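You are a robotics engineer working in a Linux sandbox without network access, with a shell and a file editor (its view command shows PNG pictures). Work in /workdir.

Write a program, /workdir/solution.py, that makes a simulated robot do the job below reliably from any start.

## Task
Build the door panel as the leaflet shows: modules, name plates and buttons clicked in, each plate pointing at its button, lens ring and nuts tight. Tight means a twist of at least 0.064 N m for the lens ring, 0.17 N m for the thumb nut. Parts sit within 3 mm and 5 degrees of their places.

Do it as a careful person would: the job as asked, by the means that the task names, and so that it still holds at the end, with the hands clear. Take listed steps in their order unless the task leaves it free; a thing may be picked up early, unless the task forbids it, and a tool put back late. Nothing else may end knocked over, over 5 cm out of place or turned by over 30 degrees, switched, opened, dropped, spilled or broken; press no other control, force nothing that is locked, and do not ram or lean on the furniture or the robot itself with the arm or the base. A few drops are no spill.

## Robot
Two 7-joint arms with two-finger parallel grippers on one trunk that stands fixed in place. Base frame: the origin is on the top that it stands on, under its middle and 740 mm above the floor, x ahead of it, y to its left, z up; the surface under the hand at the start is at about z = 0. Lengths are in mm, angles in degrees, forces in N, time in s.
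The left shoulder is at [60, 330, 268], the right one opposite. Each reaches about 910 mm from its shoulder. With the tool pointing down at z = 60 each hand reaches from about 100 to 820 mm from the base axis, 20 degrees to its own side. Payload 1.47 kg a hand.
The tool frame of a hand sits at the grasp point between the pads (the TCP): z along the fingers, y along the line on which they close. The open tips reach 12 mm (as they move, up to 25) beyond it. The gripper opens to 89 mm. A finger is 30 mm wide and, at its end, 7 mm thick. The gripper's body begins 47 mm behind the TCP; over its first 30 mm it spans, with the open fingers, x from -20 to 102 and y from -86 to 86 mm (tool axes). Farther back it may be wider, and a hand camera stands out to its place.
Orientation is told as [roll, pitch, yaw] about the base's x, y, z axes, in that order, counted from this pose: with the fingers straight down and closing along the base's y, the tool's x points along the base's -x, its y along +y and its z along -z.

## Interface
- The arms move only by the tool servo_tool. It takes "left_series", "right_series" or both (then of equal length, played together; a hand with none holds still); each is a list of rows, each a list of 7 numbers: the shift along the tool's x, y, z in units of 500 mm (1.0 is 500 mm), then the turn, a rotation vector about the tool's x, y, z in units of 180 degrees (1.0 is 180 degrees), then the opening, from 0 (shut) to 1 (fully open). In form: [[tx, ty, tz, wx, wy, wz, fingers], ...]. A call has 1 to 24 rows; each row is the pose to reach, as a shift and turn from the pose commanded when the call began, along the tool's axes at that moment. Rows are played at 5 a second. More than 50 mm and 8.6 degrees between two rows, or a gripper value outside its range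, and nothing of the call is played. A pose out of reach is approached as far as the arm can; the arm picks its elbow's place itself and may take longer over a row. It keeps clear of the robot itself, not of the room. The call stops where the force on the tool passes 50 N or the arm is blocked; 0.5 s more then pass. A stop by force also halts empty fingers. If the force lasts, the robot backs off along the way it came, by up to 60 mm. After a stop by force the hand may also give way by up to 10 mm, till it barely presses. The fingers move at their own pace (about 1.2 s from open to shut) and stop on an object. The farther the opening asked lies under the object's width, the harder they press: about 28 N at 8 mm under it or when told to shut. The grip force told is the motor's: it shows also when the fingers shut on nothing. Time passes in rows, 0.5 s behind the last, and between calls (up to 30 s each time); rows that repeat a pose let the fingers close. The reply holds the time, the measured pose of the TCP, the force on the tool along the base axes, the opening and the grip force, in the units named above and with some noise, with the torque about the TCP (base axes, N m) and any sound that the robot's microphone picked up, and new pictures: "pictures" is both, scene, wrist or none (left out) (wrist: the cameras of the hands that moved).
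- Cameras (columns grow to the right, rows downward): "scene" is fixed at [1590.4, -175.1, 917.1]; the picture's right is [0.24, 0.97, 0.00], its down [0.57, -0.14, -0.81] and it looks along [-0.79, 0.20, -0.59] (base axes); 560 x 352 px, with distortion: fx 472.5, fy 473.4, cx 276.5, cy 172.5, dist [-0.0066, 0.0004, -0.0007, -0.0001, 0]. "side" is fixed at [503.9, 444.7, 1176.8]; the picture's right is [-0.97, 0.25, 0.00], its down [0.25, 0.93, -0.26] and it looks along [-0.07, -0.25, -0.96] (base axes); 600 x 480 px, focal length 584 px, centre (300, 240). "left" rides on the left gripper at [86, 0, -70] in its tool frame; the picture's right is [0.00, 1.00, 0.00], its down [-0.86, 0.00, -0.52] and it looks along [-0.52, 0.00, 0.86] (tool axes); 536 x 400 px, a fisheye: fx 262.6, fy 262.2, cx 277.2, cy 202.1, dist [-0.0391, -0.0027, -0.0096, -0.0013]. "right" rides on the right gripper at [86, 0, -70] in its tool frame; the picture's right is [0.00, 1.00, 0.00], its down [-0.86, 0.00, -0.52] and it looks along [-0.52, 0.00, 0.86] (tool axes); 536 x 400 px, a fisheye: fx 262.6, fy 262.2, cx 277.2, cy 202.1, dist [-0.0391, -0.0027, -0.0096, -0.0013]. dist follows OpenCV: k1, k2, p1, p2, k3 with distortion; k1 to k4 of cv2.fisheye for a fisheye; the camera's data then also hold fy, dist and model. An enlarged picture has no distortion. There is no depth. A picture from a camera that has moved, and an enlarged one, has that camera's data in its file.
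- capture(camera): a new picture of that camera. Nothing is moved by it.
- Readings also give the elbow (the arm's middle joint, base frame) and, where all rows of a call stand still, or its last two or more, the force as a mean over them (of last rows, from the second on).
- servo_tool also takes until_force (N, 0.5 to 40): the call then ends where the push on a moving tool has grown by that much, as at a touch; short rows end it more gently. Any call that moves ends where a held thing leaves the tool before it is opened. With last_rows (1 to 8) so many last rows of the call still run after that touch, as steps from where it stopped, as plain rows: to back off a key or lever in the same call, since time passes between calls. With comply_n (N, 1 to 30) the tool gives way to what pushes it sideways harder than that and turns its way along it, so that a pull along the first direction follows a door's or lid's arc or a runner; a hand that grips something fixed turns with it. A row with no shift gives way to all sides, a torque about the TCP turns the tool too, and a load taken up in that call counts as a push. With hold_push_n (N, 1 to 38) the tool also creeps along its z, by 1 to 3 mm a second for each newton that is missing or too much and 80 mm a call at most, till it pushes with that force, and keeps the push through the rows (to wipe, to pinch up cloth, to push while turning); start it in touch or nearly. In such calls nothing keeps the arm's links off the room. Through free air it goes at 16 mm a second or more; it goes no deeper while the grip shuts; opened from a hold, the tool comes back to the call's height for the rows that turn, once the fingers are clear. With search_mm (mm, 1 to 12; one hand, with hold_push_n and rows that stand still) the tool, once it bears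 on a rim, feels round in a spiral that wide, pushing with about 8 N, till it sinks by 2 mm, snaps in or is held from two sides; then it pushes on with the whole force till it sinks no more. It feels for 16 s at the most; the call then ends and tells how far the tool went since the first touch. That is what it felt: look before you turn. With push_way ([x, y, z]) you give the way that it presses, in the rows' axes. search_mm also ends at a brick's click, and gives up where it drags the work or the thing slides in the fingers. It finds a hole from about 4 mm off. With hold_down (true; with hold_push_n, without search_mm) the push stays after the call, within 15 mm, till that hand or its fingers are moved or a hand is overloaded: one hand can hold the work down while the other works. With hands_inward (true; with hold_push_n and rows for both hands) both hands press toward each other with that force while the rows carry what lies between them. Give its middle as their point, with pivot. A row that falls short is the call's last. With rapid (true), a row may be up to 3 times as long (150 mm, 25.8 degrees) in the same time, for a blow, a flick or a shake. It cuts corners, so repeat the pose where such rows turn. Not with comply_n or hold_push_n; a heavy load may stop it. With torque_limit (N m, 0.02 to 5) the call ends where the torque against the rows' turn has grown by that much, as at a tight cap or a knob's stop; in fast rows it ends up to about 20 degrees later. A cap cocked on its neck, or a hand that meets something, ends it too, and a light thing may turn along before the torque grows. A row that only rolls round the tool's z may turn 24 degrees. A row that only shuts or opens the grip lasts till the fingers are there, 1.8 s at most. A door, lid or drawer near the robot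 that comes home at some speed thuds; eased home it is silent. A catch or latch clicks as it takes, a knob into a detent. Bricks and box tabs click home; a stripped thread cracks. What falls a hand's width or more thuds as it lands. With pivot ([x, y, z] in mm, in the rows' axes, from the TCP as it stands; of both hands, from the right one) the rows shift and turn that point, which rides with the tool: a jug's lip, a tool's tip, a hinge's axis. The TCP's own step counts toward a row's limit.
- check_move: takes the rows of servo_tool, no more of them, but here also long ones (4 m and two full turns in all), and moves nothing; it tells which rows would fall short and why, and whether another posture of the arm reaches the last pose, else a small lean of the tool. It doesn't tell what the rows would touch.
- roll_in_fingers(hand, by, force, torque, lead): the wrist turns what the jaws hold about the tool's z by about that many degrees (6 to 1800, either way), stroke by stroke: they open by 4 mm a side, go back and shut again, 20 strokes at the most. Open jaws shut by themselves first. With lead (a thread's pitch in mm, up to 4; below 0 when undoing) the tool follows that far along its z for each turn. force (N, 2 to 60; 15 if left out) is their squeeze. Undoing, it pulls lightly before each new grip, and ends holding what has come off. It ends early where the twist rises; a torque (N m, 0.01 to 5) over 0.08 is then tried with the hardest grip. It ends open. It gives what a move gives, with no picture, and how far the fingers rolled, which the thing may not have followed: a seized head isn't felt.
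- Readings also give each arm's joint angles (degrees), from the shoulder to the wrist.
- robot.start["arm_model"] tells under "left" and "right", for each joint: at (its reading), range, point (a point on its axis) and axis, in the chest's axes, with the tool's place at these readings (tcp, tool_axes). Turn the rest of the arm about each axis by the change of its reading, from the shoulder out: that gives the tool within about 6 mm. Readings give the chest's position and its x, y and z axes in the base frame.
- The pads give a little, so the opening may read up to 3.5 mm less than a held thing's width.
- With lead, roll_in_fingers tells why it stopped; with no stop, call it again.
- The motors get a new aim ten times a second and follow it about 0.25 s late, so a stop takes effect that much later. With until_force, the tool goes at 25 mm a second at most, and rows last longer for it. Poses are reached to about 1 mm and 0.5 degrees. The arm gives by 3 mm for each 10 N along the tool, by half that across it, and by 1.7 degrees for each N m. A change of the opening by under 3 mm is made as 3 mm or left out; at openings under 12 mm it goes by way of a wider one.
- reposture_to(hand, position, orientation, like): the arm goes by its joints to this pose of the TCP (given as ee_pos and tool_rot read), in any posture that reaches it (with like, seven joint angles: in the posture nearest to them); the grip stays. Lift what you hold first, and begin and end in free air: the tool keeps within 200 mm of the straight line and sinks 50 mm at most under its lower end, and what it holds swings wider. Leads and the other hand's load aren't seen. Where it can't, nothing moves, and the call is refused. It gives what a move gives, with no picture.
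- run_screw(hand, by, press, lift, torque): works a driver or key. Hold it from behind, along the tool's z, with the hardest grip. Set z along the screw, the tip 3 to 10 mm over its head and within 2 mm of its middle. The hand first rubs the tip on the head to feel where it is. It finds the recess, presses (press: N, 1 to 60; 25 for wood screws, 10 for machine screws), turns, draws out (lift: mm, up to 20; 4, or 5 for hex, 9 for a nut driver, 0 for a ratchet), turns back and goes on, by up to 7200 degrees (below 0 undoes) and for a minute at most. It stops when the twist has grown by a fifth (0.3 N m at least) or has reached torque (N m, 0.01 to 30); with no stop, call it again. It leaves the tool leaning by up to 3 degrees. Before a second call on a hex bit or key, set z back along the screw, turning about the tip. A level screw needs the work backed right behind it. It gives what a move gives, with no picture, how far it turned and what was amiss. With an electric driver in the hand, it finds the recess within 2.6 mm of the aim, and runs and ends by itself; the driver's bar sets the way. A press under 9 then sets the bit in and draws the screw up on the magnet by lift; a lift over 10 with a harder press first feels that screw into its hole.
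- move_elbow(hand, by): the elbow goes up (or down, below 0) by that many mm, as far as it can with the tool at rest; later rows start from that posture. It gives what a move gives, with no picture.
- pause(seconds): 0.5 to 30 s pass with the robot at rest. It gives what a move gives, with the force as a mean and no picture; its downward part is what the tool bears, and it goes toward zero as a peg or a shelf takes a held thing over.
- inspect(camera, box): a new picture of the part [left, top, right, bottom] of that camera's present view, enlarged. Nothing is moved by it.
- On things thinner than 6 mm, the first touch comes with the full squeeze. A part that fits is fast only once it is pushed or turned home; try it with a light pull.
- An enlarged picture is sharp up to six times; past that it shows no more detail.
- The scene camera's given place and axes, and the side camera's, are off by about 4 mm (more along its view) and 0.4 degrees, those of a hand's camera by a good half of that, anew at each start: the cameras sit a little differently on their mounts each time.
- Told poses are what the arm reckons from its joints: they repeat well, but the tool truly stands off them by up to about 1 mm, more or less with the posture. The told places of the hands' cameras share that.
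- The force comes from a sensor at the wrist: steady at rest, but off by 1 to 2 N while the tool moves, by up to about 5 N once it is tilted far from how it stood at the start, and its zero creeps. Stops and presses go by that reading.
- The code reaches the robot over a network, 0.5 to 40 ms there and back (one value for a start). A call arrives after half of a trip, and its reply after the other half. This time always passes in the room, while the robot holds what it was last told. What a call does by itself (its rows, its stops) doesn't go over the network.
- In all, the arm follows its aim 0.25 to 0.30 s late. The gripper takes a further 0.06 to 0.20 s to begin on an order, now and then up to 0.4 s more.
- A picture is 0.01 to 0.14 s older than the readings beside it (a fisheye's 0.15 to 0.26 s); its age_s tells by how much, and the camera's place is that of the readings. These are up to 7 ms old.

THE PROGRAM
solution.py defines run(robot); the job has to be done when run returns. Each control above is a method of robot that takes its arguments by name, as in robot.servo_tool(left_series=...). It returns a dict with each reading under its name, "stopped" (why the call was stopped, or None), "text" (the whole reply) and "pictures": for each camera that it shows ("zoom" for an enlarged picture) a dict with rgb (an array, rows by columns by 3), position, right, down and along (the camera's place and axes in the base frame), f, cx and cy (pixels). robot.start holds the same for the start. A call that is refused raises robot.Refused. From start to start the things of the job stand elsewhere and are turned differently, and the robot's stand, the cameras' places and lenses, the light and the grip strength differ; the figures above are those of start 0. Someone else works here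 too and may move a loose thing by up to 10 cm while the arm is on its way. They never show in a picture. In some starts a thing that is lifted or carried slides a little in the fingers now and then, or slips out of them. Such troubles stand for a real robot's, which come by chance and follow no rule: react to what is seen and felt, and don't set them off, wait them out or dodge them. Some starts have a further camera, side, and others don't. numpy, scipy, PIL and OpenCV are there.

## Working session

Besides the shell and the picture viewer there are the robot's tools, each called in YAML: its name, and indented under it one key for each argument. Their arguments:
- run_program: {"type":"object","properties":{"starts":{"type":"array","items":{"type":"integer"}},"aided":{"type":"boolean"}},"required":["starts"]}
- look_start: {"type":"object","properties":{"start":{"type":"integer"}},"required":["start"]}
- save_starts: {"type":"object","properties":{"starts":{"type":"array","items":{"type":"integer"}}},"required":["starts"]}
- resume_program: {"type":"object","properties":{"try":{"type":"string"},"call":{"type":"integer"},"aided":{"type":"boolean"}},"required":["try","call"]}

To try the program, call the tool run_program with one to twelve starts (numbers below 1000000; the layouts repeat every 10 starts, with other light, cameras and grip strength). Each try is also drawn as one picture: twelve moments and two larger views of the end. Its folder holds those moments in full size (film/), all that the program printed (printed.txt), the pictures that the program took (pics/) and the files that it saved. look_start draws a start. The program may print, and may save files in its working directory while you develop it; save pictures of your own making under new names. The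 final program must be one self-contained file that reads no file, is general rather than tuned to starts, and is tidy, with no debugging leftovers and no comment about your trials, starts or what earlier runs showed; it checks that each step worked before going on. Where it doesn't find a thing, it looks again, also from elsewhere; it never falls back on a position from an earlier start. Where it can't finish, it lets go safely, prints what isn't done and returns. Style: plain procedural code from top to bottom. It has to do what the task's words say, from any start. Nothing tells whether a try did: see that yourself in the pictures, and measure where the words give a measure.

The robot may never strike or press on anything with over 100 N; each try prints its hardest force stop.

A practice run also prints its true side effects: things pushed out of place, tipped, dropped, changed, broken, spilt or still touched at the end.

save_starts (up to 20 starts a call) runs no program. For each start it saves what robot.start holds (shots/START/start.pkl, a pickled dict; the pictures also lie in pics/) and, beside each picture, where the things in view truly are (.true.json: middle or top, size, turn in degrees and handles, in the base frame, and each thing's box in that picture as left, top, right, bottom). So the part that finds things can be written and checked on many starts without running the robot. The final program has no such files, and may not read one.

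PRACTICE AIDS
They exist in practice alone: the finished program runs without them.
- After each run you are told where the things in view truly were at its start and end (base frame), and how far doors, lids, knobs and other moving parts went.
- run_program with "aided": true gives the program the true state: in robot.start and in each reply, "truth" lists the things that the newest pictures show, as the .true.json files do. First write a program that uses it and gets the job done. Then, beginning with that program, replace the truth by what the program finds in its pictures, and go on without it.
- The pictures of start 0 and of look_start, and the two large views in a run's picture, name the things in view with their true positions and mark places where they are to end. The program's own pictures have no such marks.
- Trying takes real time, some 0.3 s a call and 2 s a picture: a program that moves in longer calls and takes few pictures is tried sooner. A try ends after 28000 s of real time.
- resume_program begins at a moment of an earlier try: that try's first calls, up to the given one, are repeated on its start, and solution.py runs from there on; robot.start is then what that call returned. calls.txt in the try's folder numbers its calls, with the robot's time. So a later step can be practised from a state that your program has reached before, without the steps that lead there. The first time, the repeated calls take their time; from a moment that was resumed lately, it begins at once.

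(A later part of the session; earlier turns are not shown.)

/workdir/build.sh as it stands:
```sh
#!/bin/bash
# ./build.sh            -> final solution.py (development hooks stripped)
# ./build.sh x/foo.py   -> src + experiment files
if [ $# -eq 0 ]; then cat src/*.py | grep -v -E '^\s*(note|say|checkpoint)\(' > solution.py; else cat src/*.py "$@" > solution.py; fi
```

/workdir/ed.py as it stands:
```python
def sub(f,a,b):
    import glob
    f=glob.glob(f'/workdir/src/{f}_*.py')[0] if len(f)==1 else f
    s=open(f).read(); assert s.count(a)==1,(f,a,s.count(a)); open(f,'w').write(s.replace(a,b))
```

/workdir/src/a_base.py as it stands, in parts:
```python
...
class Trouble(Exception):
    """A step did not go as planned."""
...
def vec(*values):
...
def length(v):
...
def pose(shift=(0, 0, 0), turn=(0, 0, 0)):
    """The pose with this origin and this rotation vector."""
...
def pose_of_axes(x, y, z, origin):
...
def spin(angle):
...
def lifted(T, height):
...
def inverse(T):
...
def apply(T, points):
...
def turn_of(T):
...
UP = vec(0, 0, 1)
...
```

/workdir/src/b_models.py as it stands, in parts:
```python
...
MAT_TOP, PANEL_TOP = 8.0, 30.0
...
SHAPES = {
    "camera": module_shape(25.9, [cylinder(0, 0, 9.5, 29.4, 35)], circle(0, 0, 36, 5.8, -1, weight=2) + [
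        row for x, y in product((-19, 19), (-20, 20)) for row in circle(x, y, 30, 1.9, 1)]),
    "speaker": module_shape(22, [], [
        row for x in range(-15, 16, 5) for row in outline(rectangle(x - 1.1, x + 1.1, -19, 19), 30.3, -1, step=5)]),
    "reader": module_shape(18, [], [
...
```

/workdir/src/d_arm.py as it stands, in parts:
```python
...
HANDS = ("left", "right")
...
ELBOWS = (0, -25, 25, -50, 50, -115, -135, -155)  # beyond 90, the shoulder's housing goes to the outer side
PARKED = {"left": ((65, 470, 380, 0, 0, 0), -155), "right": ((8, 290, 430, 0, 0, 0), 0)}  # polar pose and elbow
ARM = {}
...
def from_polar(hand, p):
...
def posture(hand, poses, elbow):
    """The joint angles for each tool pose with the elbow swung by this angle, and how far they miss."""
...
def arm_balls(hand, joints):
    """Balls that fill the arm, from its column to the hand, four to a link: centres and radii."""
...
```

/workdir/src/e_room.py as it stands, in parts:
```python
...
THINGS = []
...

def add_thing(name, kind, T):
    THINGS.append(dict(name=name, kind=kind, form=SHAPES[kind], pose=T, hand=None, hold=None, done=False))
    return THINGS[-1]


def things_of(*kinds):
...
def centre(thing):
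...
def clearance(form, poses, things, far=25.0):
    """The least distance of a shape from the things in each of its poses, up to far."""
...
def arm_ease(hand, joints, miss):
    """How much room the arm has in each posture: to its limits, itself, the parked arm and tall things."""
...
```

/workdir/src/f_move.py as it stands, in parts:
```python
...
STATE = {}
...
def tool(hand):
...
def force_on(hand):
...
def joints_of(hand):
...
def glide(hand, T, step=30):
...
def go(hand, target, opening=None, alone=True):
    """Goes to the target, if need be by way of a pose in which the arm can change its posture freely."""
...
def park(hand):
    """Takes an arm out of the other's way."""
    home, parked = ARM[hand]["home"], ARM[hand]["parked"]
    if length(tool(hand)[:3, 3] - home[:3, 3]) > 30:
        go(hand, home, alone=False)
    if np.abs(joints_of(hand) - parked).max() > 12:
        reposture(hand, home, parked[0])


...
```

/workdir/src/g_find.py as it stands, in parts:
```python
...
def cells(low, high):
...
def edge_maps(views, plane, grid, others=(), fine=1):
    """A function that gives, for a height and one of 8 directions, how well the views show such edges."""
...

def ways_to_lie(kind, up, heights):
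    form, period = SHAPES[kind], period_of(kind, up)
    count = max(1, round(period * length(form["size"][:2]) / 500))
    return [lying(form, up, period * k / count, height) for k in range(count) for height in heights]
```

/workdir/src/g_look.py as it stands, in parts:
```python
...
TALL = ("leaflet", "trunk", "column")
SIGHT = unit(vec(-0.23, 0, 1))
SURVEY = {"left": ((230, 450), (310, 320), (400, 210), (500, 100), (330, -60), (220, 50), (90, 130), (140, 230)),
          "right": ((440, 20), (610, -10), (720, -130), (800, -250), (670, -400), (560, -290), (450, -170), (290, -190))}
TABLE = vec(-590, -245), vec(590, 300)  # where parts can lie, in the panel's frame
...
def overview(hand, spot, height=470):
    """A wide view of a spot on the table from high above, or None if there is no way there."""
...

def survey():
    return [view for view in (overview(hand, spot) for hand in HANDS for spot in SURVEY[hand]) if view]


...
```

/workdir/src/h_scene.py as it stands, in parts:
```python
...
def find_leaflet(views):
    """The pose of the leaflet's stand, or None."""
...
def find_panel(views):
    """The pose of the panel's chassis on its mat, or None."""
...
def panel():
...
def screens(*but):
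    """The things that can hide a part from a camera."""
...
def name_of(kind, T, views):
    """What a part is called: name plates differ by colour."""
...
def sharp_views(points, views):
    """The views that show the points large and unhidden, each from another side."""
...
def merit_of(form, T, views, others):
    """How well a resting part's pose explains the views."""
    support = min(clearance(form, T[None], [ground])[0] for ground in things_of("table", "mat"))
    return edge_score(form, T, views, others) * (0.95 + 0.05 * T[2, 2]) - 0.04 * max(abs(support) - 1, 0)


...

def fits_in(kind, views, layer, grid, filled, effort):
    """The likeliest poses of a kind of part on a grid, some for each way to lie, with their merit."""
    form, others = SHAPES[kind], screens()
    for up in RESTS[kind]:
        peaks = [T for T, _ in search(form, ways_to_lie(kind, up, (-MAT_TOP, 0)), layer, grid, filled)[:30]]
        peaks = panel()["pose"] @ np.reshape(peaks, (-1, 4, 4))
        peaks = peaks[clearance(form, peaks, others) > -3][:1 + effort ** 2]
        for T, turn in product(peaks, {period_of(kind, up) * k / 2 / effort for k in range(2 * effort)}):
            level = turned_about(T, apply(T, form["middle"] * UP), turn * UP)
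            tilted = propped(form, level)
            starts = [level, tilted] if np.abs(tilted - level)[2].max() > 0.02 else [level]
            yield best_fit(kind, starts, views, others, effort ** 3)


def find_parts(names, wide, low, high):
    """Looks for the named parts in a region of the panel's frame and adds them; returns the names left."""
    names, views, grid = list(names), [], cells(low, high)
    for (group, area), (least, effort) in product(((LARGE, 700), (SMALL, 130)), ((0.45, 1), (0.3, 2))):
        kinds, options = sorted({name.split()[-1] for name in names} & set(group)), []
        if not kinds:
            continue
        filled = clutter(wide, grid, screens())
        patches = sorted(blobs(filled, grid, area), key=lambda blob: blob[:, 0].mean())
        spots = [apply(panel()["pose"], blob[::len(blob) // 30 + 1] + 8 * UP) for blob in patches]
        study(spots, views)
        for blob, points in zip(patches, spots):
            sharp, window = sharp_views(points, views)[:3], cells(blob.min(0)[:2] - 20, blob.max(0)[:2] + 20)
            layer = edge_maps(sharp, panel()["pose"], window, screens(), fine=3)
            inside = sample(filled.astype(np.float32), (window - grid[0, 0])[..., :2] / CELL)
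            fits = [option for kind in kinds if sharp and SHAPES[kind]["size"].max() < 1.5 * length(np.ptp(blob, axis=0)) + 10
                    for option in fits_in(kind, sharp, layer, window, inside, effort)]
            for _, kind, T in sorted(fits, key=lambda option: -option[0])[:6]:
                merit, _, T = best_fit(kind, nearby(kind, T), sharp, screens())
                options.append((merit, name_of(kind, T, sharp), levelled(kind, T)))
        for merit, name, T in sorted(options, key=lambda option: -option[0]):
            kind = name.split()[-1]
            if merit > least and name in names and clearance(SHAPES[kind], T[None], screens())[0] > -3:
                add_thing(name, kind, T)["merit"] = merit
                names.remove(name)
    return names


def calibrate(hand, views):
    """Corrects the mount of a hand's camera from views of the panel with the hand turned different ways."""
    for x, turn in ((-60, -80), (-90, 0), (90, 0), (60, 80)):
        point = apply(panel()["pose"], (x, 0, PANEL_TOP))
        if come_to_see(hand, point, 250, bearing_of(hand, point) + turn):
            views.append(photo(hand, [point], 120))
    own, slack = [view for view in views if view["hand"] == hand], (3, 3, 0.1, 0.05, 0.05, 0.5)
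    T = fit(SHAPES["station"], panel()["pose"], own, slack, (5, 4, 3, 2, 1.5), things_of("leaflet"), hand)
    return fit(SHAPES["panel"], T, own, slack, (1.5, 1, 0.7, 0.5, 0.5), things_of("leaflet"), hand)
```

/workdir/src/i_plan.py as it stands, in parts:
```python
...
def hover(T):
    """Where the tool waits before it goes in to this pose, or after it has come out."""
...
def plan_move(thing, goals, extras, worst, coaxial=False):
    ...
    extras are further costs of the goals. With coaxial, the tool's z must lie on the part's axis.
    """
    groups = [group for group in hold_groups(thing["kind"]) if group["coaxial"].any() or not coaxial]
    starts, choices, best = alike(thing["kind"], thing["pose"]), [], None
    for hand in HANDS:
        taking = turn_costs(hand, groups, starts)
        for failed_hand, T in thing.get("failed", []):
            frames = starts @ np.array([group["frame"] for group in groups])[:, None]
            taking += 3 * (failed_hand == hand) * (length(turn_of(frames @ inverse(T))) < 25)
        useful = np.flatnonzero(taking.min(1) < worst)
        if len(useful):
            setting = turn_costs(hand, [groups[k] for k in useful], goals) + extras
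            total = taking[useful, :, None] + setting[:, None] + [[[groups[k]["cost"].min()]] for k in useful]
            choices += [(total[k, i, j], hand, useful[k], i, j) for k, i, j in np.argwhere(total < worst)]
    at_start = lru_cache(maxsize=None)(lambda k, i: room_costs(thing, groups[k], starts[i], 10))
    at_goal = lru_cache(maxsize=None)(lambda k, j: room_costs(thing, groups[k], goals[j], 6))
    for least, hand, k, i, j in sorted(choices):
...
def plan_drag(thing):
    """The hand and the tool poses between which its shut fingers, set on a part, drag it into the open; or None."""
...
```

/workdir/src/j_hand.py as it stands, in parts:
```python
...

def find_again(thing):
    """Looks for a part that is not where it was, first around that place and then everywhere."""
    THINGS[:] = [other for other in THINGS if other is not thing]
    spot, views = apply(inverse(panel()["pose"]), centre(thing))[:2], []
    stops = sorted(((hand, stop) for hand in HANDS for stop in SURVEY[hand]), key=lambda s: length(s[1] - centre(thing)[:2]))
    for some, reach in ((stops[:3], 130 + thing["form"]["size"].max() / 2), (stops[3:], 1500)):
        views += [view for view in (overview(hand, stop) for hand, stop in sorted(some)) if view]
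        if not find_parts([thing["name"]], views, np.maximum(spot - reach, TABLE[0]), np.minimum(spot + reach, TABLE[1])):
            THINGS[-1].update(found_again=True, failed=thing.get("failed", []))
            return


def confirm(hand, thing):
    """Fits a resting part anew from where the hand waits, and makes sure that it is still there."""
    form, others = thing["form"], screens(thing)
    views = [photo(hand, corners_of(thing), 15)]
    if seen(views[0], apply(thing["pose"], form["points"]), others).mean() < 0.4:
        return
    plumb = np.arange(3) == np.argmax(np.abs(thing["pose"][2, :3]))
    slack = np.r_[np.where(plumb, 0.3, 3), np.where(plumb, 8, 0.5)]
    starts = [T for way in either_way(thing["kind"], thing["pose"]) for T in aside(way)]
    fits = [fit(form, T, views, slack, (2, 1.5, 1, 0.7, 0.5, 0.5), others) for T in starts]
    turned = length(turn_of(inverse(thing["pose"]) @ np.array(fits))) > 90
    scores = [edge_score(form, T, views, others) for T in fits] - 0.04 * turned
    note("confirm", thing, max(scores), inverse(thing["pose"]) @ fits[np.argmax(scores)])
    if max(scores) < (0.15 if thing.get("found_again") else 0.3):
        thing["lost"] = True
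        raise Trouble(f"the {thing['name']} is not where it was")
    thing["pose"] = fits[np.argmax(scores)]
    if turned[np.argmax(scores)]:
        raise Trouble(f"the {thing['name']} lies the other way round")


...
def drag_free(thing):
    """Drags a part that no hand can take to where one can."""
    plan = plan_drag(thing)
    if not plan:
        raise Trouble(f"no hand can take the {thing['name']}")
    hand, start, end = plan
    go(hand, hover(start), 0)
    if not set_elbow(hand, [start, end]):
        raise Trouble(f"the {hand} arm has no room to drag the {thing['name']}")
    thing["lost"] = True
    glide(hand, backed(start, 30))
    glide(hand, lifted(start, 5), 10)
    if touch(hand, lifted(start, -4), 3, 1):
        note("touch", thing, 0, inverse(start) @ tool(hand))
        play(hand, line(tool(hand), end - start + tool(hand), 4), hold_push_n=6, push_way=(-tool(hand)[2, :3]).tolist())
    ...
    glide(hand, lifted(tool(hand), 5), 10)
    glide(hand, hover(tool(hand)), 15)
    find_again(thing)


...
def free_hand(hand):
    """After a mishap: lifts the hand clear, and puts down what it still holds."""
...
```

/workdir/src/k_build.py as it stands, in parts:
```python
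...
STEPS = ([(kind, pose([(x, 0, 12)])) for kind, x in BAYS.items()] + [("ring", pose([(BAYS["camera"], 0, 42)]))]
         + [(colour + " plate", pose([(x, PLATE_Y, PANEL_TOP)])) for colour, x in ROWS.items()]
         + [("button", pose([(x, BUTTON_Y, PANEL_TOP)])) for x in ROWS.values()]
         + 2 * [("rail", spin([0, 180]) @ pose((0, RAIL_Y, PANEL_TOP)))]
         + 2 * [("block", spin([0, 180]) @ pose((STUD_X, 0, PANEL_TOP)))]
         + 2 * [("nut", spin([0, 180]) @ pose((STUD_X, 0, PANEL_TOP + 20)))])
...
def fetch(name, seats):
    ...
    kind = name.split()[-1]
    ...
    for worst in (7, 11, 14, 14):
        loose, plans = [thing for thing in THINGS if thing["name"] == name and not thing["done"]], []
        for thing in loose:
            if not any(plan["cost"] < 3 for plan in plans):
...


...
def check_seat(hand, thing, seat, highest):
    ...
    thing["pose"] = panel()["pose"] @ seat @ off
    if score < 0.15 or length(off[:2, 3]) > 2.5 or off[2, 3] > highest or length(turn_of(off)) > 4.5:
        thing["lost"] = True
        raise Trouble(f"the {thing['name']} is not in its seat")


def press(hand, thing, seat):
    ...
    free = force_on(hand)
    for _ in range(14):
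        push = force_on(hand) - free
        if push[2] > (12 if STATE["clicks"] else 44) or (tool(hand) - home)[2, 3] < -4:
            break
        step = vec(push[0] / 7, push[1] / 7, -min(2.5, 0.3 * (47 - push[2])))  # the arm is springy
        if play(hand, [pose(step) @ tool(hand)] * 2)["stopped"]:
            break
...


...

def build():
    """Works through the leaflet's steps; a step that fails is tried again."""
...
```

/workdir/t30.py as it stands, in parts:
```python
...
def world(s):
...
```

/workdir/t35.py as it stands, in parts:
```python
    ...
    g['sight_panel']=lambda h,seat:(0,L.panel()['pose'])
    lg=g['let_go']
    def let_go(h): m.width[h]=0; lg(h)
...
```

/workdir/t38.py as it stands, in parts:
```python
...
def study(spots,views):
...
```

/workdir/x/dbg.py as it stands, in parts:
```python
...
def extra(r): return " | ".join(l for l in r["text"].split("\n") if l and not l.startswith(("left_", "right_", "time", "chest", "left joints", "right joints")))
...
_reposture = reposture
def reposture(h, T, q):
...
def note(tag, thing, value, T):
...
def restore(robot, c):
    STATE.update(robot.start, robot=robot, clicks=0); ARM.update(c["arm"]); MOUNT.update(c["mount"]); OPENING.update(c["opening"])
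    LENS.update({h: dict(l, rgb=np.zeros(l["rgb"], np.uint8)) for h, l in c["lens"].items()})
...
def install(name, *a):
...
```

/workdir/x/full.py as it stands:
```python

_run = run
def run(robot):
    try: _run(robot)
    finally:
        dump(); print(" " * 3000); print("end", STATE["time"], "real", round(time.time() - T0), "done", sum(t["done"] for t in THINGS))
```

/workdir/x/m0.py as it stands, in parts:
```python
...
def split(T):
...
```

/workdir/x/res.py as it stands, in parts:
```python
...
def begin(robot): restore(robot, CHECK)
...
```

```bash
cd /workdir && grep -n "reposture" runs/027_start60/calls.txt | tail -18 | cut -c1-250 | head -5; grep -v reposture runs/027_start60/printed.txt | cut -c1-200 | head -70
```

```text
3:3 7.0 s reposture_to
4:4 10.5 s reposture_to
90:90 102.4 s reposture_to
159:159 202.0 s reposture_to
345:345 557.9 s reposture_to
   572 touch 0.00 d[ 0.3 -1.6  0.9] r[ 0.  -0.3 -0.1]  row 10 : TOUCH F[-0.8, -0.8, 1.9]
   576 touch 0.00 d[-0.4 -1.   1.4] r[-0.2 -0.4 -0.2]  F[-1.8, -2.1, 7.1]
green plate t=599 real=620 right c4.1 w30 tip[6.  0.  7.6] A[ 81 395  33   0   0 -58] B[ 55 509  72   0   0  80]
   620 confirm 0.53 d[-0.4 -0.2  0. ] r[ 0.   0.  -0.5] 
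   625 grip 0.10 d[-0.3 -0.4  0.5] r[-0.4  0.2  0.2] 
   636 in hand 0.39 d[-0.4 -0.  -0.4] r[ 0. -0. -0.] 
   636 panel 0.34 d[-0.1  0.8  0.1] r[ 0. -0.  0.] 
   639 touch 0.00 d[-0.  -0.1  1.5] r[-0.1 -0.2  0. ]  row 8 : TOUCH F[-0.1, 0.0, 1.4]
   647 panel 0.56 d[-0.5  0.4  0.4] r[ 0. -0.  0.] 
   647 seated 0.31 d[ 0.   0.  -0.2] r[-0.1 -0.1 -0.1] 
   650 press 0.00 d[ 0.6 -0.1 -0.7] r[ 0.1 -0.3  0. ]  F[-0.2, 0.1, 0.7]
   650 press 0.00 d[ 0.7  0.5 -0.6] r[ 0.  -0.4  0. ]  F[-1.2, -1.6, 6.5]
   651 press 0.00 d[ 0.8  0.8 -0.7] r[ 0.  -0.4  0.1]  F[-1.9, -3.1, 10.7]
   652 press 0.00 d[ 0.8  0.8 -0.6] r[ 0.  -0.5  0.1]  F[-3.1, -5.0, 15.0]
   653 press 0.00 d[ 0.8  0.8 -0.5] r[-0.1 -0.4  0. ]  F[-4.4, -5.3, 20.6]
   654 press 0.00 d[ 0.9  0.8 -0.3] r[-0.3 -0.6  0.1]  F[-3.3, -6.1, 24.0]
   655 press 1.00 d[0.7 0.1 0.6] r[-0.5 -0.5  0. ] heard: snap |  F[-2.8, -6.1, 27.5]
button t=657 real=688 right c0.8 w16 tip[3.  0.  7.6] A[ 71 548  41   0   0 -96] B[ 47 471  72   0   0 -12]
   670 confirm 0.51 d[0.9 0.3 0. ] r[ 0. -0.  0.] 
   675 grip 0.00 d[ 0.5  0.1 -0.7] r[ 0.  -0.1 -0.2] 
   685 in hand 0.51 d[-0.2 -0.1 -0.2] r[-0.  0.  0.] 
   685 panel 0.51 d[0.4 0.2 0.5] r[-0.  0. -0.] 
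   691 touch 0.00 d[-0.7 -0.4  5.2] r[ 0.1 -0.   0.2]  row 7 : TOUCH F[-0.4, 0.1, 1.5]
   701 search 0.00 d[ 0.9 -0.4 -0.9] r[-0.1  1.  -0.3] since the first touch: [-2.2, -2.0, -5.8] |  row 2 : it sank and bears again, or is held from two sides F[-0.2, 0.3, 2.2]
   710 panel 0.55 d[0.3 0.1 0.4] r[-0.  0. -0.] 
   710 seated 0.34 d[ 0.  -0.   0.5] r[0.1 0.1 0. ] 
   712 press 0.00 d[-0.4  0.4 -1.8] r[0.2 0.1 0.3]  F[0.0, 0.4, 1.6]
   713 press 0.00 d[-0.2  0.4 -1.7] r[ 0.2 -0.   0.3]  F[-1.8, -1.3, 7.4]
   714 press 0.00 d[-0.1  0.4 -1.6] r[ 0.1 -0.1  0.3]  F[-4.4, -4.6, 14.0]
   715 press 0.00 d[-0.1  0.4 -1.5] r[0.1 0.1 0.4]  F[-3.8, -5.3, 17.4]
   716 press 0.00 d[-0.2  0.4 -1.4] r[0.1 0.3 0.3]  F[-3.9, -5.2, 21.0]
   717 press 1.00 d[-0.7  0.3 -0.6] r[0.1 0.3 0.3] heard: snap |  F[-5.1, -6.2, 24.9]
button t=718 real=779 right c2.1 w16 tip[ 5.4  0.  10.7] A[ 64 540  43 -14   5  72] B[ 51 477  74  -1  15   4]
   734 confirm 0.59 d[ 0.7 -0.2  0. ] r[ 0. -0.  0.] 
   740 grip 0.00 d[-0.5 -0.5  0. ] r[ 0.1  0.4 -0. ] 
   750 in hand 0.53 d[-0.4 -0.  -0.2] r[-0.   0.3  0. ] 
   750 panel 0.54 d[ 0.3 -0.1  0.6] r[-0.  0.  0.] 
   756 touch 0.00 d[ 0.1 -0.5  4.9] r[-0.3 -0.2  0.2]  row 7 : TOUCH F[-0.6, -0.2, 1.4]
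   766 search 0.00 d[1.9 0.4 0.6] r[-0.1  1.4  0. ] since the first touch: [-1.1, -2.7, -3.9] |  row 2 : it sank and bears again, or is held from two sides F[-0.6, -0.1, 2.8]
   774 panel 0.56 d[ 0.4 -0.2  0.3] r[ 0.  0. -0.] 
   774 seated 0.44 d[ 0.1 -0.   1. ] r[0.  0.2 0. ] 
   776 press 0.00 d[ 0.   0.3 -1.8] r[ 0.1  0.1 -0.1]  F[0.2, 0.2, 1.1]
   777 press 0.00 d[ 0.7  0.3 -1.8] r[-0.   0.1 -0.1]  F[-1.3, -1.5, 7.3]
   778 press 0.00 d[ 0.6  0.2 -1.8] r[-0.   0.2 -0.1]  F[-2.0, -2.3, 11.0]
   779 press 0.00 d[ 0.6  0.2 -1.7] r[-0.   0.3 -0.1]  F[-2.5, -2.5, 14.2]
   780 press 1.00 d[ 0.3  0.3 -0.7] r[-0.1  0.2 -0.1] heard: snap |  F[-4.7, -5.5, 19.5]
button t=782 real=867 right c2.0 w16 tip[11.2  0.  12.2] A[  80  601   44   12   -9 -125] B[ 55 477  76  10  11 -40]
   796 confirm 0.54 d[ 0.7 -0.3  0. ] r[-0. -0.  0.] 
   801 grip 0.00 d[-0.1  0.  -0.2] r[-0.1  0.2 -0.3] 
                                                                                                                                                                                                        
end 810.3 real 895 done 9
```

```bash
cd /workdir && cat > x/e30.py <<'E'

def run(robot):
    begin(robot)
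    glide("left", lifted(tool("left"), 400 - tool("left")[2, 3]))
    for p, e in (((65, 470, 380), -155), ((65, 470, 380), 0), ((65, 540, 380), -155), ((65, 540, 380), 0), ((65, 380, 380), -155), ((65, 380, 380), 0),
                 ((65, 540, 380), -115), ((65, 540, 380), 0), ((65, 540, 380), 155), ((65, 540, 380), 0), ((65, 470, 380), 50), ((65, 470, 380), 0), ((65, 470, 380), -155), ((65, 470, 380), -90), ((65, 470, 380), -155)):
        T = from_polar("left", (*p, 0, 0, 0)); q = posture("left", T[None], e)[0][0]; t = STATE["time"]
        try: _reposture("left", T, q); print(p, e, q.round(), joints_of("left")[0].round(), round(STATE["time"] - t, 1), extra(STATE)[:100])
        except Trouble as x: print(p, e, q.round(), x)
E
./build.sh x/dbg.py x/e30.py
```

```text
(no output)
```

run_program:
  starts: [0]

```text
start 0: the program ran to its end; ended at 46 s after 16 calls; force stops 0; side effects: none; picture: runs/028_start0/film.png
truly, at the start (base frame, mm): side rail middle [494.0, 70.0, 23.0], turned 135.0 degrees; end block middle [174.0, 449.0, 10.0], turned -173.0 degrees; side rail middle [603.0, 110.0, 20.0], turned 147.0 degrees; end block middle [403.0, 329.0, 10.0], turned -125.0 degrees; camera module middle [550.0, -264.0, 24.0], turned -177.0 degrees; speaker module middle [724.0, -294.0, 19.0], turned 144.0 degrees; reader module middle [625.0, -130.0, 23.0], turned 138.0 degrees; lens ring middle [718.0, -204.0, 14.0], turned 111.0 degrees; white name plate middle [146.0, 177.0, 16.0], turned 90.0 degrees; call button middle [300.0, 153.0, 16.0], turned 153.0 degrees; yellow name plate middle [237.0, 131.0, 16.0], turned 135.0 degrees; call button middle [244.0, 186.0, 16.0], turned 96.0 degrees; green name plate middle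 [85.0, 6.0, 8.0], turned 23.0 degrees; call button middle [167.0, 259.0, 16.0], turned -46.0 degrees; thumb nut middle [211.0, 317.0, 16.0], turned -88.0 degrees; thumb nut middle [236.0, 356.0, 16.0], turned 149.0 degrees
truly, at the end (base frame, mm): side rail middle [494.0, 70.0, 23.0], turned 135.0 degrees; end block middle [174.0, 449.0, 10.0], turned -173.0 degrees; side rail middle [603.0, 110.0, 20.0], turned 147.0 degrees; end block middle [403.0, 329.0, 10.0], turned -125.0 degrees; camera module middle [550.0, -264.0, 24.0], turned -177.0 degrees; speaker module middle [724.0, -294.0, 19.0], turned 144.0 degrees; reader module middle [625.0, -130.0, 23.0], turned 138.0 degrees; lens ring middle [718.0, -204.0, 14.0], turned 111.0 degrees; white name plate middle [146.0, 177.0, 16.0], turned 90.0 degrees; call button middle [300.0, 153.0, 16.0], turned 153.0 degrees; yellow name plate middle [237.0, 131.0, 16.0], turned 135.0 degrees; call button middle [244.0, 186.0, 16.0], turned 96.0 degrees; green name plate middle [85.0, 6.0, 8.0], turned 23.0 degrees; call button middle [167.0, 259.0, 16.0], turned -46.0 degrees; thumb nut middle [211.0, 317.0, 16.0], turned -88.0 degrees; thumb nut middle [236.0, 356.0, 16.0], turned 149.0 degrees
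(65, 470, 380) -155 [  90.    1. -155.   93.    0.   88.   -0.] [  55.    1. -120.   93.    1.   88.   -1.] 4.3 
(65, 470, 380) 0 [-65.  -1.   0.  93.   0.  88.   0.] [  71.    1. -137.   92.    1.   88.   -0.] 3.1 
(65, 540, 380) -155 [  95.  -16. -155.   74.   -7.   92.    4.] [  89.  -17. -147.   73.   -9.   93.    6.] 1.1 
(65, 540, 380) 0 [-65.  14.   0.  74.   0.  92.   0.] [-63.  14.  -2.  74.   0.  92.  -0.] 3.7 
(65, 380, 380) -155 [  83.   20. -155.  110.    8.   89.   -8.] [  77.   22. -150.  110.   11.   89.  -10.] 3.7 
(65, 380, 380) 0 [-65. -18.   0. 110.   0.  88.   0.] [-65. -18.  -0. 110.  -0.  88.   0.] 3.9 
(65, 540, 380) -115 [  69.  -25. -115.   73.  -23.   95.   14.] [  68.  -27. -112.   73.  -24.   96.   15.] 3.4 
(65, 540, 380) 0 [-65.  14.   0.  74.   0.  92.   0.] [-62.  15.  -3.  73.   1.  92.  -1.] 3.3 
(65, 540, 380) 155 [-225.  -16.  155.   74.    7.   92.   -4.] [-117.   36.   83.   72.  -36.  101.   22.] 2.4 
(65, 540, 380) 0 [-65.  14.   0.  74.   0.  92.   0.] [-64.  15.  -1.  74.   0.  92.  -0.] 2.4 
(65, 470, 380) 50 [-116.   -1.   50.   93.    1.   88.   -1.] [-105.   -1.   40.   93.    1.   88.   -0.] 1.7 
(65, 470, 380) 0 [-65.  -1.   0.  93.   0.  88.   0.] [-105.   -1.   40.   93.    1.   88.   -0.] 1.6 
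(65, 470, 380) -155 [  90.    1. -155.   93.    0.   88.   -0.] [-105.   -1.   40.   93.    1.   88.   -0.] 4.4 
(65, 470, 380) -90 [ 27.  -2. -90.  92.  -2.  88.   2.] [ 26. -11. -82.  93. -11.  89.   9.] 3.3 
(65, 470, 380) -155 [  90.    1. -155.   93.    0.   88.   -0.] [  66.    1. -132.   92.    1.   88.   -0.] 2.0
```

```bash
cd /workdir && ./build.sh x/dbg.py; cat > t43.py <<'E'
from t30 import *
L,g=world(1)
tg=[(89,538,38),(91,489,38),(78,540,41),(75,610,38),(78,661,30),(72,740,40),(85,600,120),(80,560,250)]
R=np.concatenate([L.posture('right',L.from_polar('right',(*t,0,0,0))[None],0)[0] for t in tg]); rb,rr=L.arm_balls('right',R)
def room(q):
    b,r=L.arm_balls('left',q); return (L.length(rb[:,24:36,None]-b[0][None,None])-rr[24:36,None]-r).min((1,2)).round()
for b,rad,z in((65,380,380),(65,400,300),(65,500,290),(55,520,320),(65,540,380),(45,540,380)):
  for e in(0,50,80,-115,-155):
    q,m=L.posture('left',L.from_polar('left',(b,rad,z,0,0,0))[None],e); print(b,rad,z,e,m.round(),q[0].round(),room(q),L.arm_ease('left',q,m).round())
E
python3 t43.py; python3 - <<'E'
import cv2,glob,numpy as np
f=[sorted(glob.glob(f'/workdir/shots/{s}/pics/*left.png'))[0] for s in range(10)]
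ims=[cv2.resize(cv2.imread(x),(322,240)) for x in f]
cv2.imwrite('/workdir/v/a.png',np.vstack([np.hstack(ims[:5]),np.hstack(ims[5:])]))
E
```

```text
65 380 380 0 [0.] [-65. -18.   0. 110.   0.  88.   0.] [-19.  30.   3.   4. -43.   3. -88. -31.] [66.]
65 380 380 50 [0.] [-138.  -36.   50.  109.   27.   95.  -26.] [ 10.  55.  17.   6. -31.  -5. -79. -76.] [32.]
65 380 380 80 [189.] [-165.  -49.   80.  112.   55.   83.  -53.] [  3.  49.  26. -11. -38. -18. -30. -13.] [-100.]
65 380 380 -115 [149.] [  32.   45. -115.  113.   42.   90.  -35.] [-63. -14. -16. -13. -35.  15. -85. -66.] [-100.]
65 380 380 -155 [0.] [  83.   20. -155.  110.    9.   89.   -8.] [  4.  37.  62.  54.  -1.  40. -40. -23.] [15.]
65 400 300 0 [0.] [-65. -15.   0. 121.   0.  74.   0.] [-15.  33.   5.   6. -43.   3. -86. -29.] [55.]
65 400 300 50 [0.] [-126.  -26.   50.  120.   20.   78.  -18.] [ 15.  59.  31.  13. -26.  -2. -82. -61.] [44.]
65 400 300 80 [155.] [-157.  -47.   80.  120.   57.   73.  -50.] [  4.  50.  16. -12. -37. -17. -43. -32.] [-100.]
65 400 300 -115 [58.] [  28.   49. -115.  119.   44.   88.  -37.] [-64. -14. -23. -20. -44.   3. -92. -65.] [-100.]
65 400 300 -155 [0.] [  86.   17. -155.  121.    7.   75.   -7.] [ 12.  46.  61.  54.  -2.  40. -34. -10.] [15.]
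65 500 290 0 [0.] [-65.   4.   0. 102.  -0.  74.   0.] [  9.  58.  19.  10. -43.   3. -66. -15.] [64.]
65 500 290 50 [0.] [-112.    6.   50.  102.   -5.   74.    4.] [ 20.  64.  66.  39. -11.  15. -22.  34.] [58.]
65 500 290 80 [0.] [-136.   17.   80.  101.  -17.   76.   13.] [ 11.  56.  74.  63.  12.  39. -18.  63.] [34.]
65 500 290 -115 [0.] [  54.   -9. -115.  102.   -8.   75.    6.] [  8.  43.  74.  64.  12.  47. -18.  60.] [55.]
65 500 290 -155 [0.] [  91.   -5. -155.  102.   -2.   74.    1.] [ 26.  73.  60.  52.  -3.  39. -32.  49.] [15.]
55 520 320 0 [0.] [-55.   8.   0.  92.  -0.  80.   0.] [ -1.  50.  14.   7. -49.   6. -75. -19.] [54.]
55 520 320 50 [0.] [-99.  12.  50.  92.  -9.  81.   7.] [ 26.  70.  52.  27. -20.   5. -30.  28.] [54.]
55 520 320 80 [0.] [-118.   26.   80.   91.  -25.   85.   18.] [ 18.  62.  71.  46.  -6.  21. -19.  59.] [52.]
55 520 320 -115 [0.] [  69.  -16. -115.   92.  -15.   82.   11.] [ 21.  59.  68.  59.   5.  43. -23.  56.] [54.]
55 520 320 -155 [0.] [ 102.   -9. -155.   92.   -4.   80.    3.] [ 21.  71.  56.  48.  -7.  39. -37.  45.] [15.]
65 540 380 0 [0.] [-65.  14.   0.  74.  -0.  92.   0.] [ 10.  61.  20.  10. -43.   1. -64.  -6.] [36.]
65 540 380 50 [0.] [-103.   20.   50.   73.  -15.   93.   10.] [ 24.  69.  56.  30. -18.   8. -28.  41.] [35.]
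65 540 380 80 [0.] [-116.   34.   80.   72.  -34.  100.   20.] [ 19.  63.  70.  43.  -8.  18. -20.  58.] [34.]
65 540 380 -115 [0.] [  69.  -25. -115.   73.  -23.   95.   14.] [ 20.  59.  68.  59.   5.  43. -23.  56.] [35.]
65 540 380 -155 [0.] [  95.  -16. -155.   74.   -7.   92.    4.] [ 24.  74.  58.  51.  -5.  39. -34.  47.] [15.]
45 540 380 0 [0.] [-45.  14.   0.  74.  -0.  92.   0.] [-11.  39.  11.   3. -52.   5. -82. -22.] [36.]
45 540 380 50 [0.] [-83.  20.  50.  73. -15.  93.  10.] [ 23.  73.  35.  16. -26.  -1. -45.  19.] [35.]
45 540 380 80 [0.] [-96.  34.  80.  72. -34. 100.  20.] [ 26.  71.  49.  24. -21.   4. -32.  40.] [34.]
45 540 380 -115 [0.] [  89.  -25. -115.   73.  -23.   95.   14.] [ 26.  73.  60.  53.  -3.  39. -31.  49.] [35.]
45 540 380 -155 [0.] [ 115.  -16. -155.   74.   -7.   92.    4.] [ 15.  66.  53.  45. -10.  40. -40.  43.] [15.]
```

View /workdir/v/a.png

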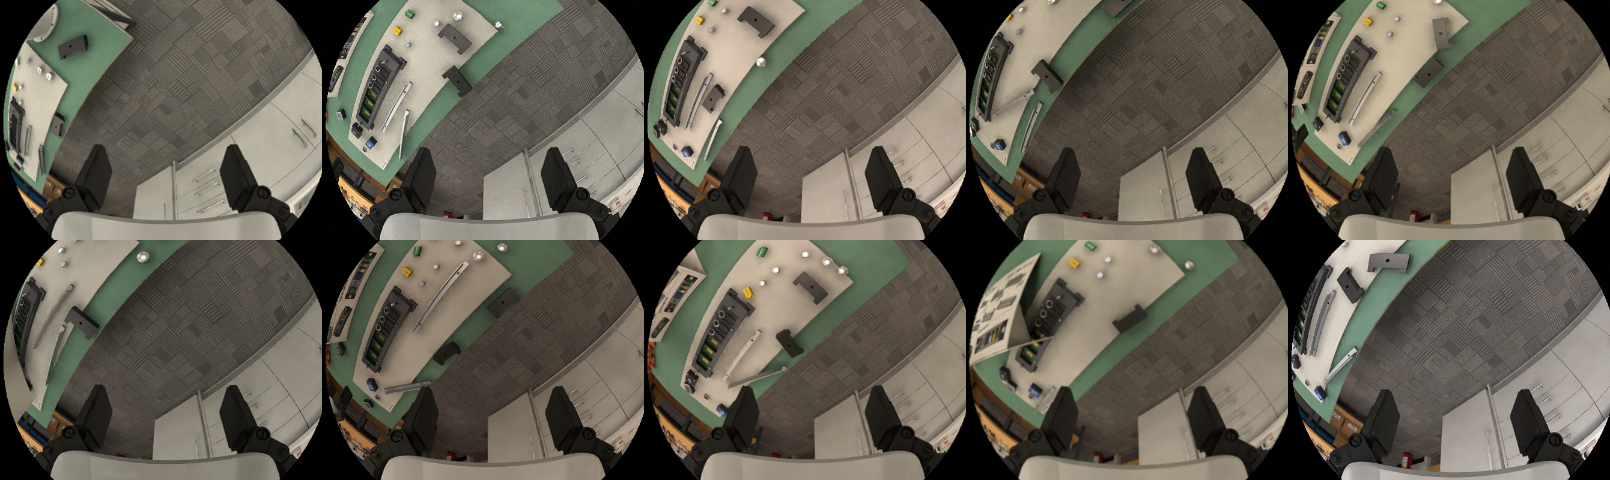

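```bash
cd /workdir && python3 - <<'E'
from ed import sub
sub('d','((65, 470, 380, 0, 0, 0), -155)','((65, 540, 380, 0, 0, 0), -115)')
sub('f','''    if np.abs(joints_of(hand) - parked).max() > 12:
        reposture(hand, home, parked[0])
''','''    if np.abs(joints_of(hand) - parked).max() > 20:
        with suppress(Trouble):
            reposture(hand, home, parked[0])
''')
sub('k','''    for _ in range(14):
        push = force_on(hand) - free
        if push[2] > (12 if STATE["clicks"] else 44) or (tool(hand) - home)[2, 3] < -4:
            break
        step = vec(push[0] / 7, push[1] / 7, -min(2.5, 0.3 * (47 - push[2])))  # the arm is springy
''','''    for _ in range(20):
        push = force_on(hand) - free
        if push[2] > (12 if STATE["clicks"] else 48) or (tool(hand) - home)[2, 3] < -5:
            break
        step = vec(push[0] / 7, push[1] / 7, -3 if push[2] < 38 else -1.5)  # the arm is springy
''')
# finding again
sub('h','''def fits_in(kind, views, layer, grid, filled, effort):
    """The likeliest poses of a kind of part on a grid, some for each way to lie, with their merit."""''','''def fits_in(kind, views, layer, grid, filled, effort, heights=(-MAT_TOP, 0)):
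    """The likeliest poses of a kind of part on a grid, some for each way to lie, with their merit."""''')
sub('h','ways_to_lie(kind, up, (-MAT_TOP, 0))','ways_to_lie(kind, up, heights)')
sub('h','''    support = min(clearance(form, T[None], [ground])[0] for ground in things_of("table", "mat"))''','''    support = clearance(form, T[None], things_of("table", "mat") + others)[0]''')
sub('h','''                add_thing(name, kind, T)["merit"] = merit
''','''                add_thing(name, kind, T)
                note(name, THINGS[-1], merit, T)
''')
sub('h','''def calibrate(hand, views):''','''def find_on_panel(name):
    """Looks for a part that has fallen onto the panel, and adds it."""
    kind, views, options = name.split()[-1], [], []
    for x in (-110, 0, 110):
        window = cells((x - 75, -60), (x + 75, 60))
        points = apply(panel()["pose"], window[20:-20:10, 20:-20:10].reshape(-1, 3) + 50 * UP)
        study([points], views)
        sharp = sharp_views(points, views)[:3]
        layer = edge_maps(sharp, panel()["pose"], window, things_of(*TALL), fine=3)
        for _, _, T in fits_in(kind, sharp, layer, window, None, 2, PANEL_TOP + vec(0, 6, 12, 18)):
            if name_of(kind, T, sharp) == name and clearance(SHAPES[kind], T[None], screens(panel()))[0] > -3:
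                options.append((merit_of(SHAPES[kind], T, sharp, screens()), T))
    merit, T = max(options, key=lambda option: option[0], default=(0, None))
    if merit > 0.3:
        add_thing(name, kind, T)
        note(name, THINGS[-1], merit, T)


def calibrate(hand, views):''')
s=open('src/j_hand.py').read(); a=s.index('def find_again'); b=s.index('def confirm(')
s=s[:a]+'''def loose_parts(name):
    return [thing for thing in THINGS if thing["name"] == name and not thing["done"]]


def find_again(name, near):
    """Looks for one more part of this name: around a point, then all over the table, then on the panel."""
    spot, views, known = apply(inverse(panel()["pose"]), near)[:2], [], len(THINGS)
    stops = sorted(((hand, stop) for hand in HANDS for stop in SURVEY[hand]), key=lambda s: length(s[1] - near[:2]))
    for some, reach in ((stops[:3], 130 + SHAPES[name.split()[-1]]["size"].max() / 2), (stops[3:], 1500)):
        views += overviews(sorted(some))
        if not find_parts([name], views, np.maximum(spot - reach, TABLE[0]), np.minimum(spot + reach, TABLE[1])):
            break
    else:
        find_on_panel(name)
    return THINGS[-1] if len(THINGS) > known else None


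def find_lost():
    """Looks for the parts that are not where they were."""
    lost = [thing for thing in THINGS if thing.get("lost")]
    THINGS[:] = [thing for thing in THINGS if not thing.get("lost")]
    for thing in lost:
        found = find_again(thing["name"], centre(thing))
        if found:
            found.update(found_again=True, failed=thing.get("failed", []))


'''+s[b:]
open('src/j_hand.py','w').write(s)
sub('j','''    glide(hand, hover(tool(hand)), 15)
    find_again(thing)
''','''    glide(hand, hover(tool(hand)), 15)
    find_lost()
''')
sub('g' if 0 else 'src/g_look.py','''def survey():
    return [view for view in (overview(hand, spot) for hand in HANDS for spot in SURVEY[hand]) if view]
''','''def overviews(stops):
    """Wide views of these spots, each by its hand. Every round of looking is from a little elsewhere."""
    STATE["rounds"] += 1
    aside = apply(spin(137 * STATE["rounds"]), (35, 0, 0))[:2] * (STATE["rounds"] > 1)
    return [view for view in (overview(hand, spot + aside) for hand, spot in stops) if view]
''')
sub('src/g_look.py','''SURVEY = {"left": ((230, 450), (310, 320), (400, 210), (500, 100), (330, -60), (220, 50), (90, 130), (140, 230)),
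          "right": ((440, 20), (610, -10), (720, -130), (800, -250), (670, -400), (560, -290), (450, -170), (290, -190))}''',
'''SURVEY = [*product(["left"], ((230, 450), (310, 320), (400, 210), (500, 100), (330, -60), (220, 50), (90, 130), (140, 230))),
          *product(["right"], ((440, 20), (610, -10), (720, -130), (800, -250), (670, -400), (560, -290), (450, -170),
                               (290, -190)))]''')
sub('j','sorted(((hand, stop) for hand in HANDS for stop in SURVEY[hand]), key','sorted(SURVEY, key')
sub('f','clicks=0)','clicks=0, rounds=0)')
sub('x/dbg.py','clicks=0)','clicks=0, rounds=1)')
s=open('src/k_build.py').read(); a=s.index('def build():')
s=s[:a]+'''def steps_left():
    """The leaflet's steps that are not yet done, each with the seats that are still free."""
    done, steps = [thing for thing in THINGS if thing["done"]], []
    for name, seats in STEPS:
        free = [seat for seat in seats if all(length((thing["seat"] - seat)[:3, 3]) > 1 for thing in done)]
        if len(free) > sum(name == other for other, _ in steps) * (len(seats) - 1):
            steps.append((name, free))
    return steps


def build():
    """Works through the leaflet's steps in their order; a step that fails is tried again."""
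    failures = 0
    while steps_left():
        name, seats = steps_left()[0]
        try:
            if failures:
                for hand in HANDS:
                    free_hand(hand)
                find_lost()
            install(name, seats)
            failures = 0
        except Trouble as trouble:
            print(f"{name}: {trouble}")
            failures += 1
            if failures == 8:
                raise


def look_around():
    """Finds the leaflet, the panel and the parts."""
    views = []
    for _ in range(3):
        views += overviews(SURVEY)
        T = None if things_of("leaflet") else find_leaflet(views)
        if T is not None:
            add_thing("leaflet", "leaflet", T)
        T = find_panel(views)
        if T is not None:
            break
    else:
        raise Trouble("the panel is not in sight")
    add_thing("panel", "panel", T)
    T = calibrate("right", views)
    panel()["pose"] = pose_of_axes(*(T + calibrate("left", views))[:3].T / 2)
    add_thing("mat", "mat", panel()["pose"])
    find_parts([name for name, _ in STEPS], views, *TABLE)


def run(robot):
    begin(robot)
    try:
        for hand in HANDS:
            glide(hand, lifted(tool(hand), 400 - tool(hand)[2, 3]))
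        for hand in HANDS:
            reposture(hand, ARM[hand]["home"], ARM[hand]["parked"][0])
        look_around()
        build()
    except Trouble as trouble:
        print(f"Giving up: {trouble}. Not in place:", ", ".join(name for name, _ in steps_left()))
    for hand in HANDS:
        with suppress(Trouble):
            free_hand(hand)
            park(hand)
'''
open('src/k_build.py','w').write(s)
sub('k','''        loose, plans = [thing for thing in THINGS if thing["name"] == name and not thing["done"]], []
''','''        if not loose_parts(name) and not find_again(name, centre(panel())):
            raise Trouble(f"the {name} is not in sight")
        loose, plans = loose_parts(name), []
''')
sub('k','''    if score < 0.15 or length(off[:2, 3]) > 2.5 or off[2, 3] > highest or length(turn_of(off)) > 4.5:
        thing["lost"] = True
''','''    if score < 0.15 or length(off[:2, 3]) > 2.5 or off[2, 3] > highest or length(turn_of(off)) > 4.5:
        thing["lost"] = score < 0.35
''')
E
sed -n '/^def fetch/,/^def set_in/p' src/k_build.py; ./build.sh x/dbg.py; grep -h "seated" runs/02[5-7]*/printed.txt | awk '{print $3}' | sort -n | tr '\n' ' '
```

```text
def fetch(name, seats):
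    """Picks up a part of this name in a way that lets it be set in; returns the hand and the seat."""
    kind = name.split()[-1]
    seats = np.concatenate([alike(kind, seat) for seat in seats])
    goals = lifted(panel()["pose"] @ seats, min(PROUD[kind], 4))
    for worst in (7, 11, 14, 14):
        if not loose_parts(name) and not find_again(name, centre(panel())):
            raise Trouble(f"the {name} is not in sight")
        loose, plans = loose_parts(name), []
        for thing in loose:
            if not any(plan["cost"] < 3 for plan in plans):
                plans += filter(None, [plan_move(thing, goals, 0, worst, kind in THREADS)])
        plan = min(plans, key=lambda plan: plan["cost"], default=None) or next(filter(None, map(plan_set_down, loose)), None)
        if not plan:
            drag_free(loose[0])
            continue
        say(plan)
        plan["thing"].setdefault("failed", []).append((plan["hand"], plan["start"] @ plan["hold"]))
        take(plan)
        if plans:
            return plan["hand"], seats[np.argmin(np.abs(goals - plan["goal"]).max((1, 2)))]
        put_down(plan["hand"], plan["goal"])
    raise Trouble(f"no hand can take the {name}")


def set_in(hand, seat):
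0.25 0.29 0.31 0.32 0.32 0.34 0.35 0.38 0.41 0.41 0.41 0.42 0.43 0.43 0.44 0.44 0.44 0.47 0.48 0.50 0.52 0.53 0.53 0.56 0.56 0.56 0.56 0.57 0.57 0.57 0.58 0.59 0.60 0.61 0.62 0.64 0.67 0.68 0.71 0.72 0.72 
```

```bash
cd /workdir && python3 - <<'E'
from ed import sub
sub('i','''            taking += 3 * (failed_hand == hand) * (length(turn_of(frames @ inverse(T))) < 25)''','''            taking += (failed_hand == hand) * (0.7 + 3 * (length(turn_of(frames @ inverse(T))) < 25))''')
sub('t35.py','''    lg=g['let_go']''','''    def drag_free(t):
        h,A,B=L.plan_drag(t); print('   drag',t['name'],h); L.go(h,L.hover(A),0); L.glide(h,A); L.glide(h,B); L.glide(h,L.hover(B)); t['pose']=L.pose((B-A)[:3,3])@t['pose']
    g['drag_free']=drag_free
    lg=g['let_go']''')
E
./build.sh x/dbg.py; (python3 t35.py 0 1 2 3 4 > /tmp/a.txt 2>&1 &  python3 t35.py 5 6 7 8 9 > /tmp/b.txt 2>&1; wait); cat /tmp/a.txt /tmp/b.txt | cut -c1-200
```

```text
== 0
   drag green plate right
  sim 744 calls 270 cpu 52
== 1
  sim 798 calls 301 cpu 70
== 2
  sim 705 calls 249 cpu 46
== 3
  sim 809 calls 307 cpu 66
== 4
  sim 739 calls 266 cpu 44
== 5
  sim 709 calls 248 cpu 41
== 6
  sim 788 calls 291 cpu 59
== 7
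  sim 814 calls 294 cpu 51
== 8
rail: no hand can take the rail
rail: no hand can take the rail
   drag rail right
rail: no hand can take the rail
   drag rail right
   drag rail right
rail: no hand can take the rail
rail: no hand can take the rail
   drag rail right
rail: no hand can take the rail
   drag rail left
   drag rail left
   drag rail left
   drag rail left
rail: no hand can take the rail
   drag rail left
   drag rail left
   drag rail left
   drag rail left
rail: no hand can take the rail
FAILED no hand can take the rail
  sim 946 calls 556 cpu 105
== 9
  sim 767 calls 286 cpu 50
```

```bash
cd /workdir && ./build.sh x/dbg.py x/full.py
```

```text
(no output)
```

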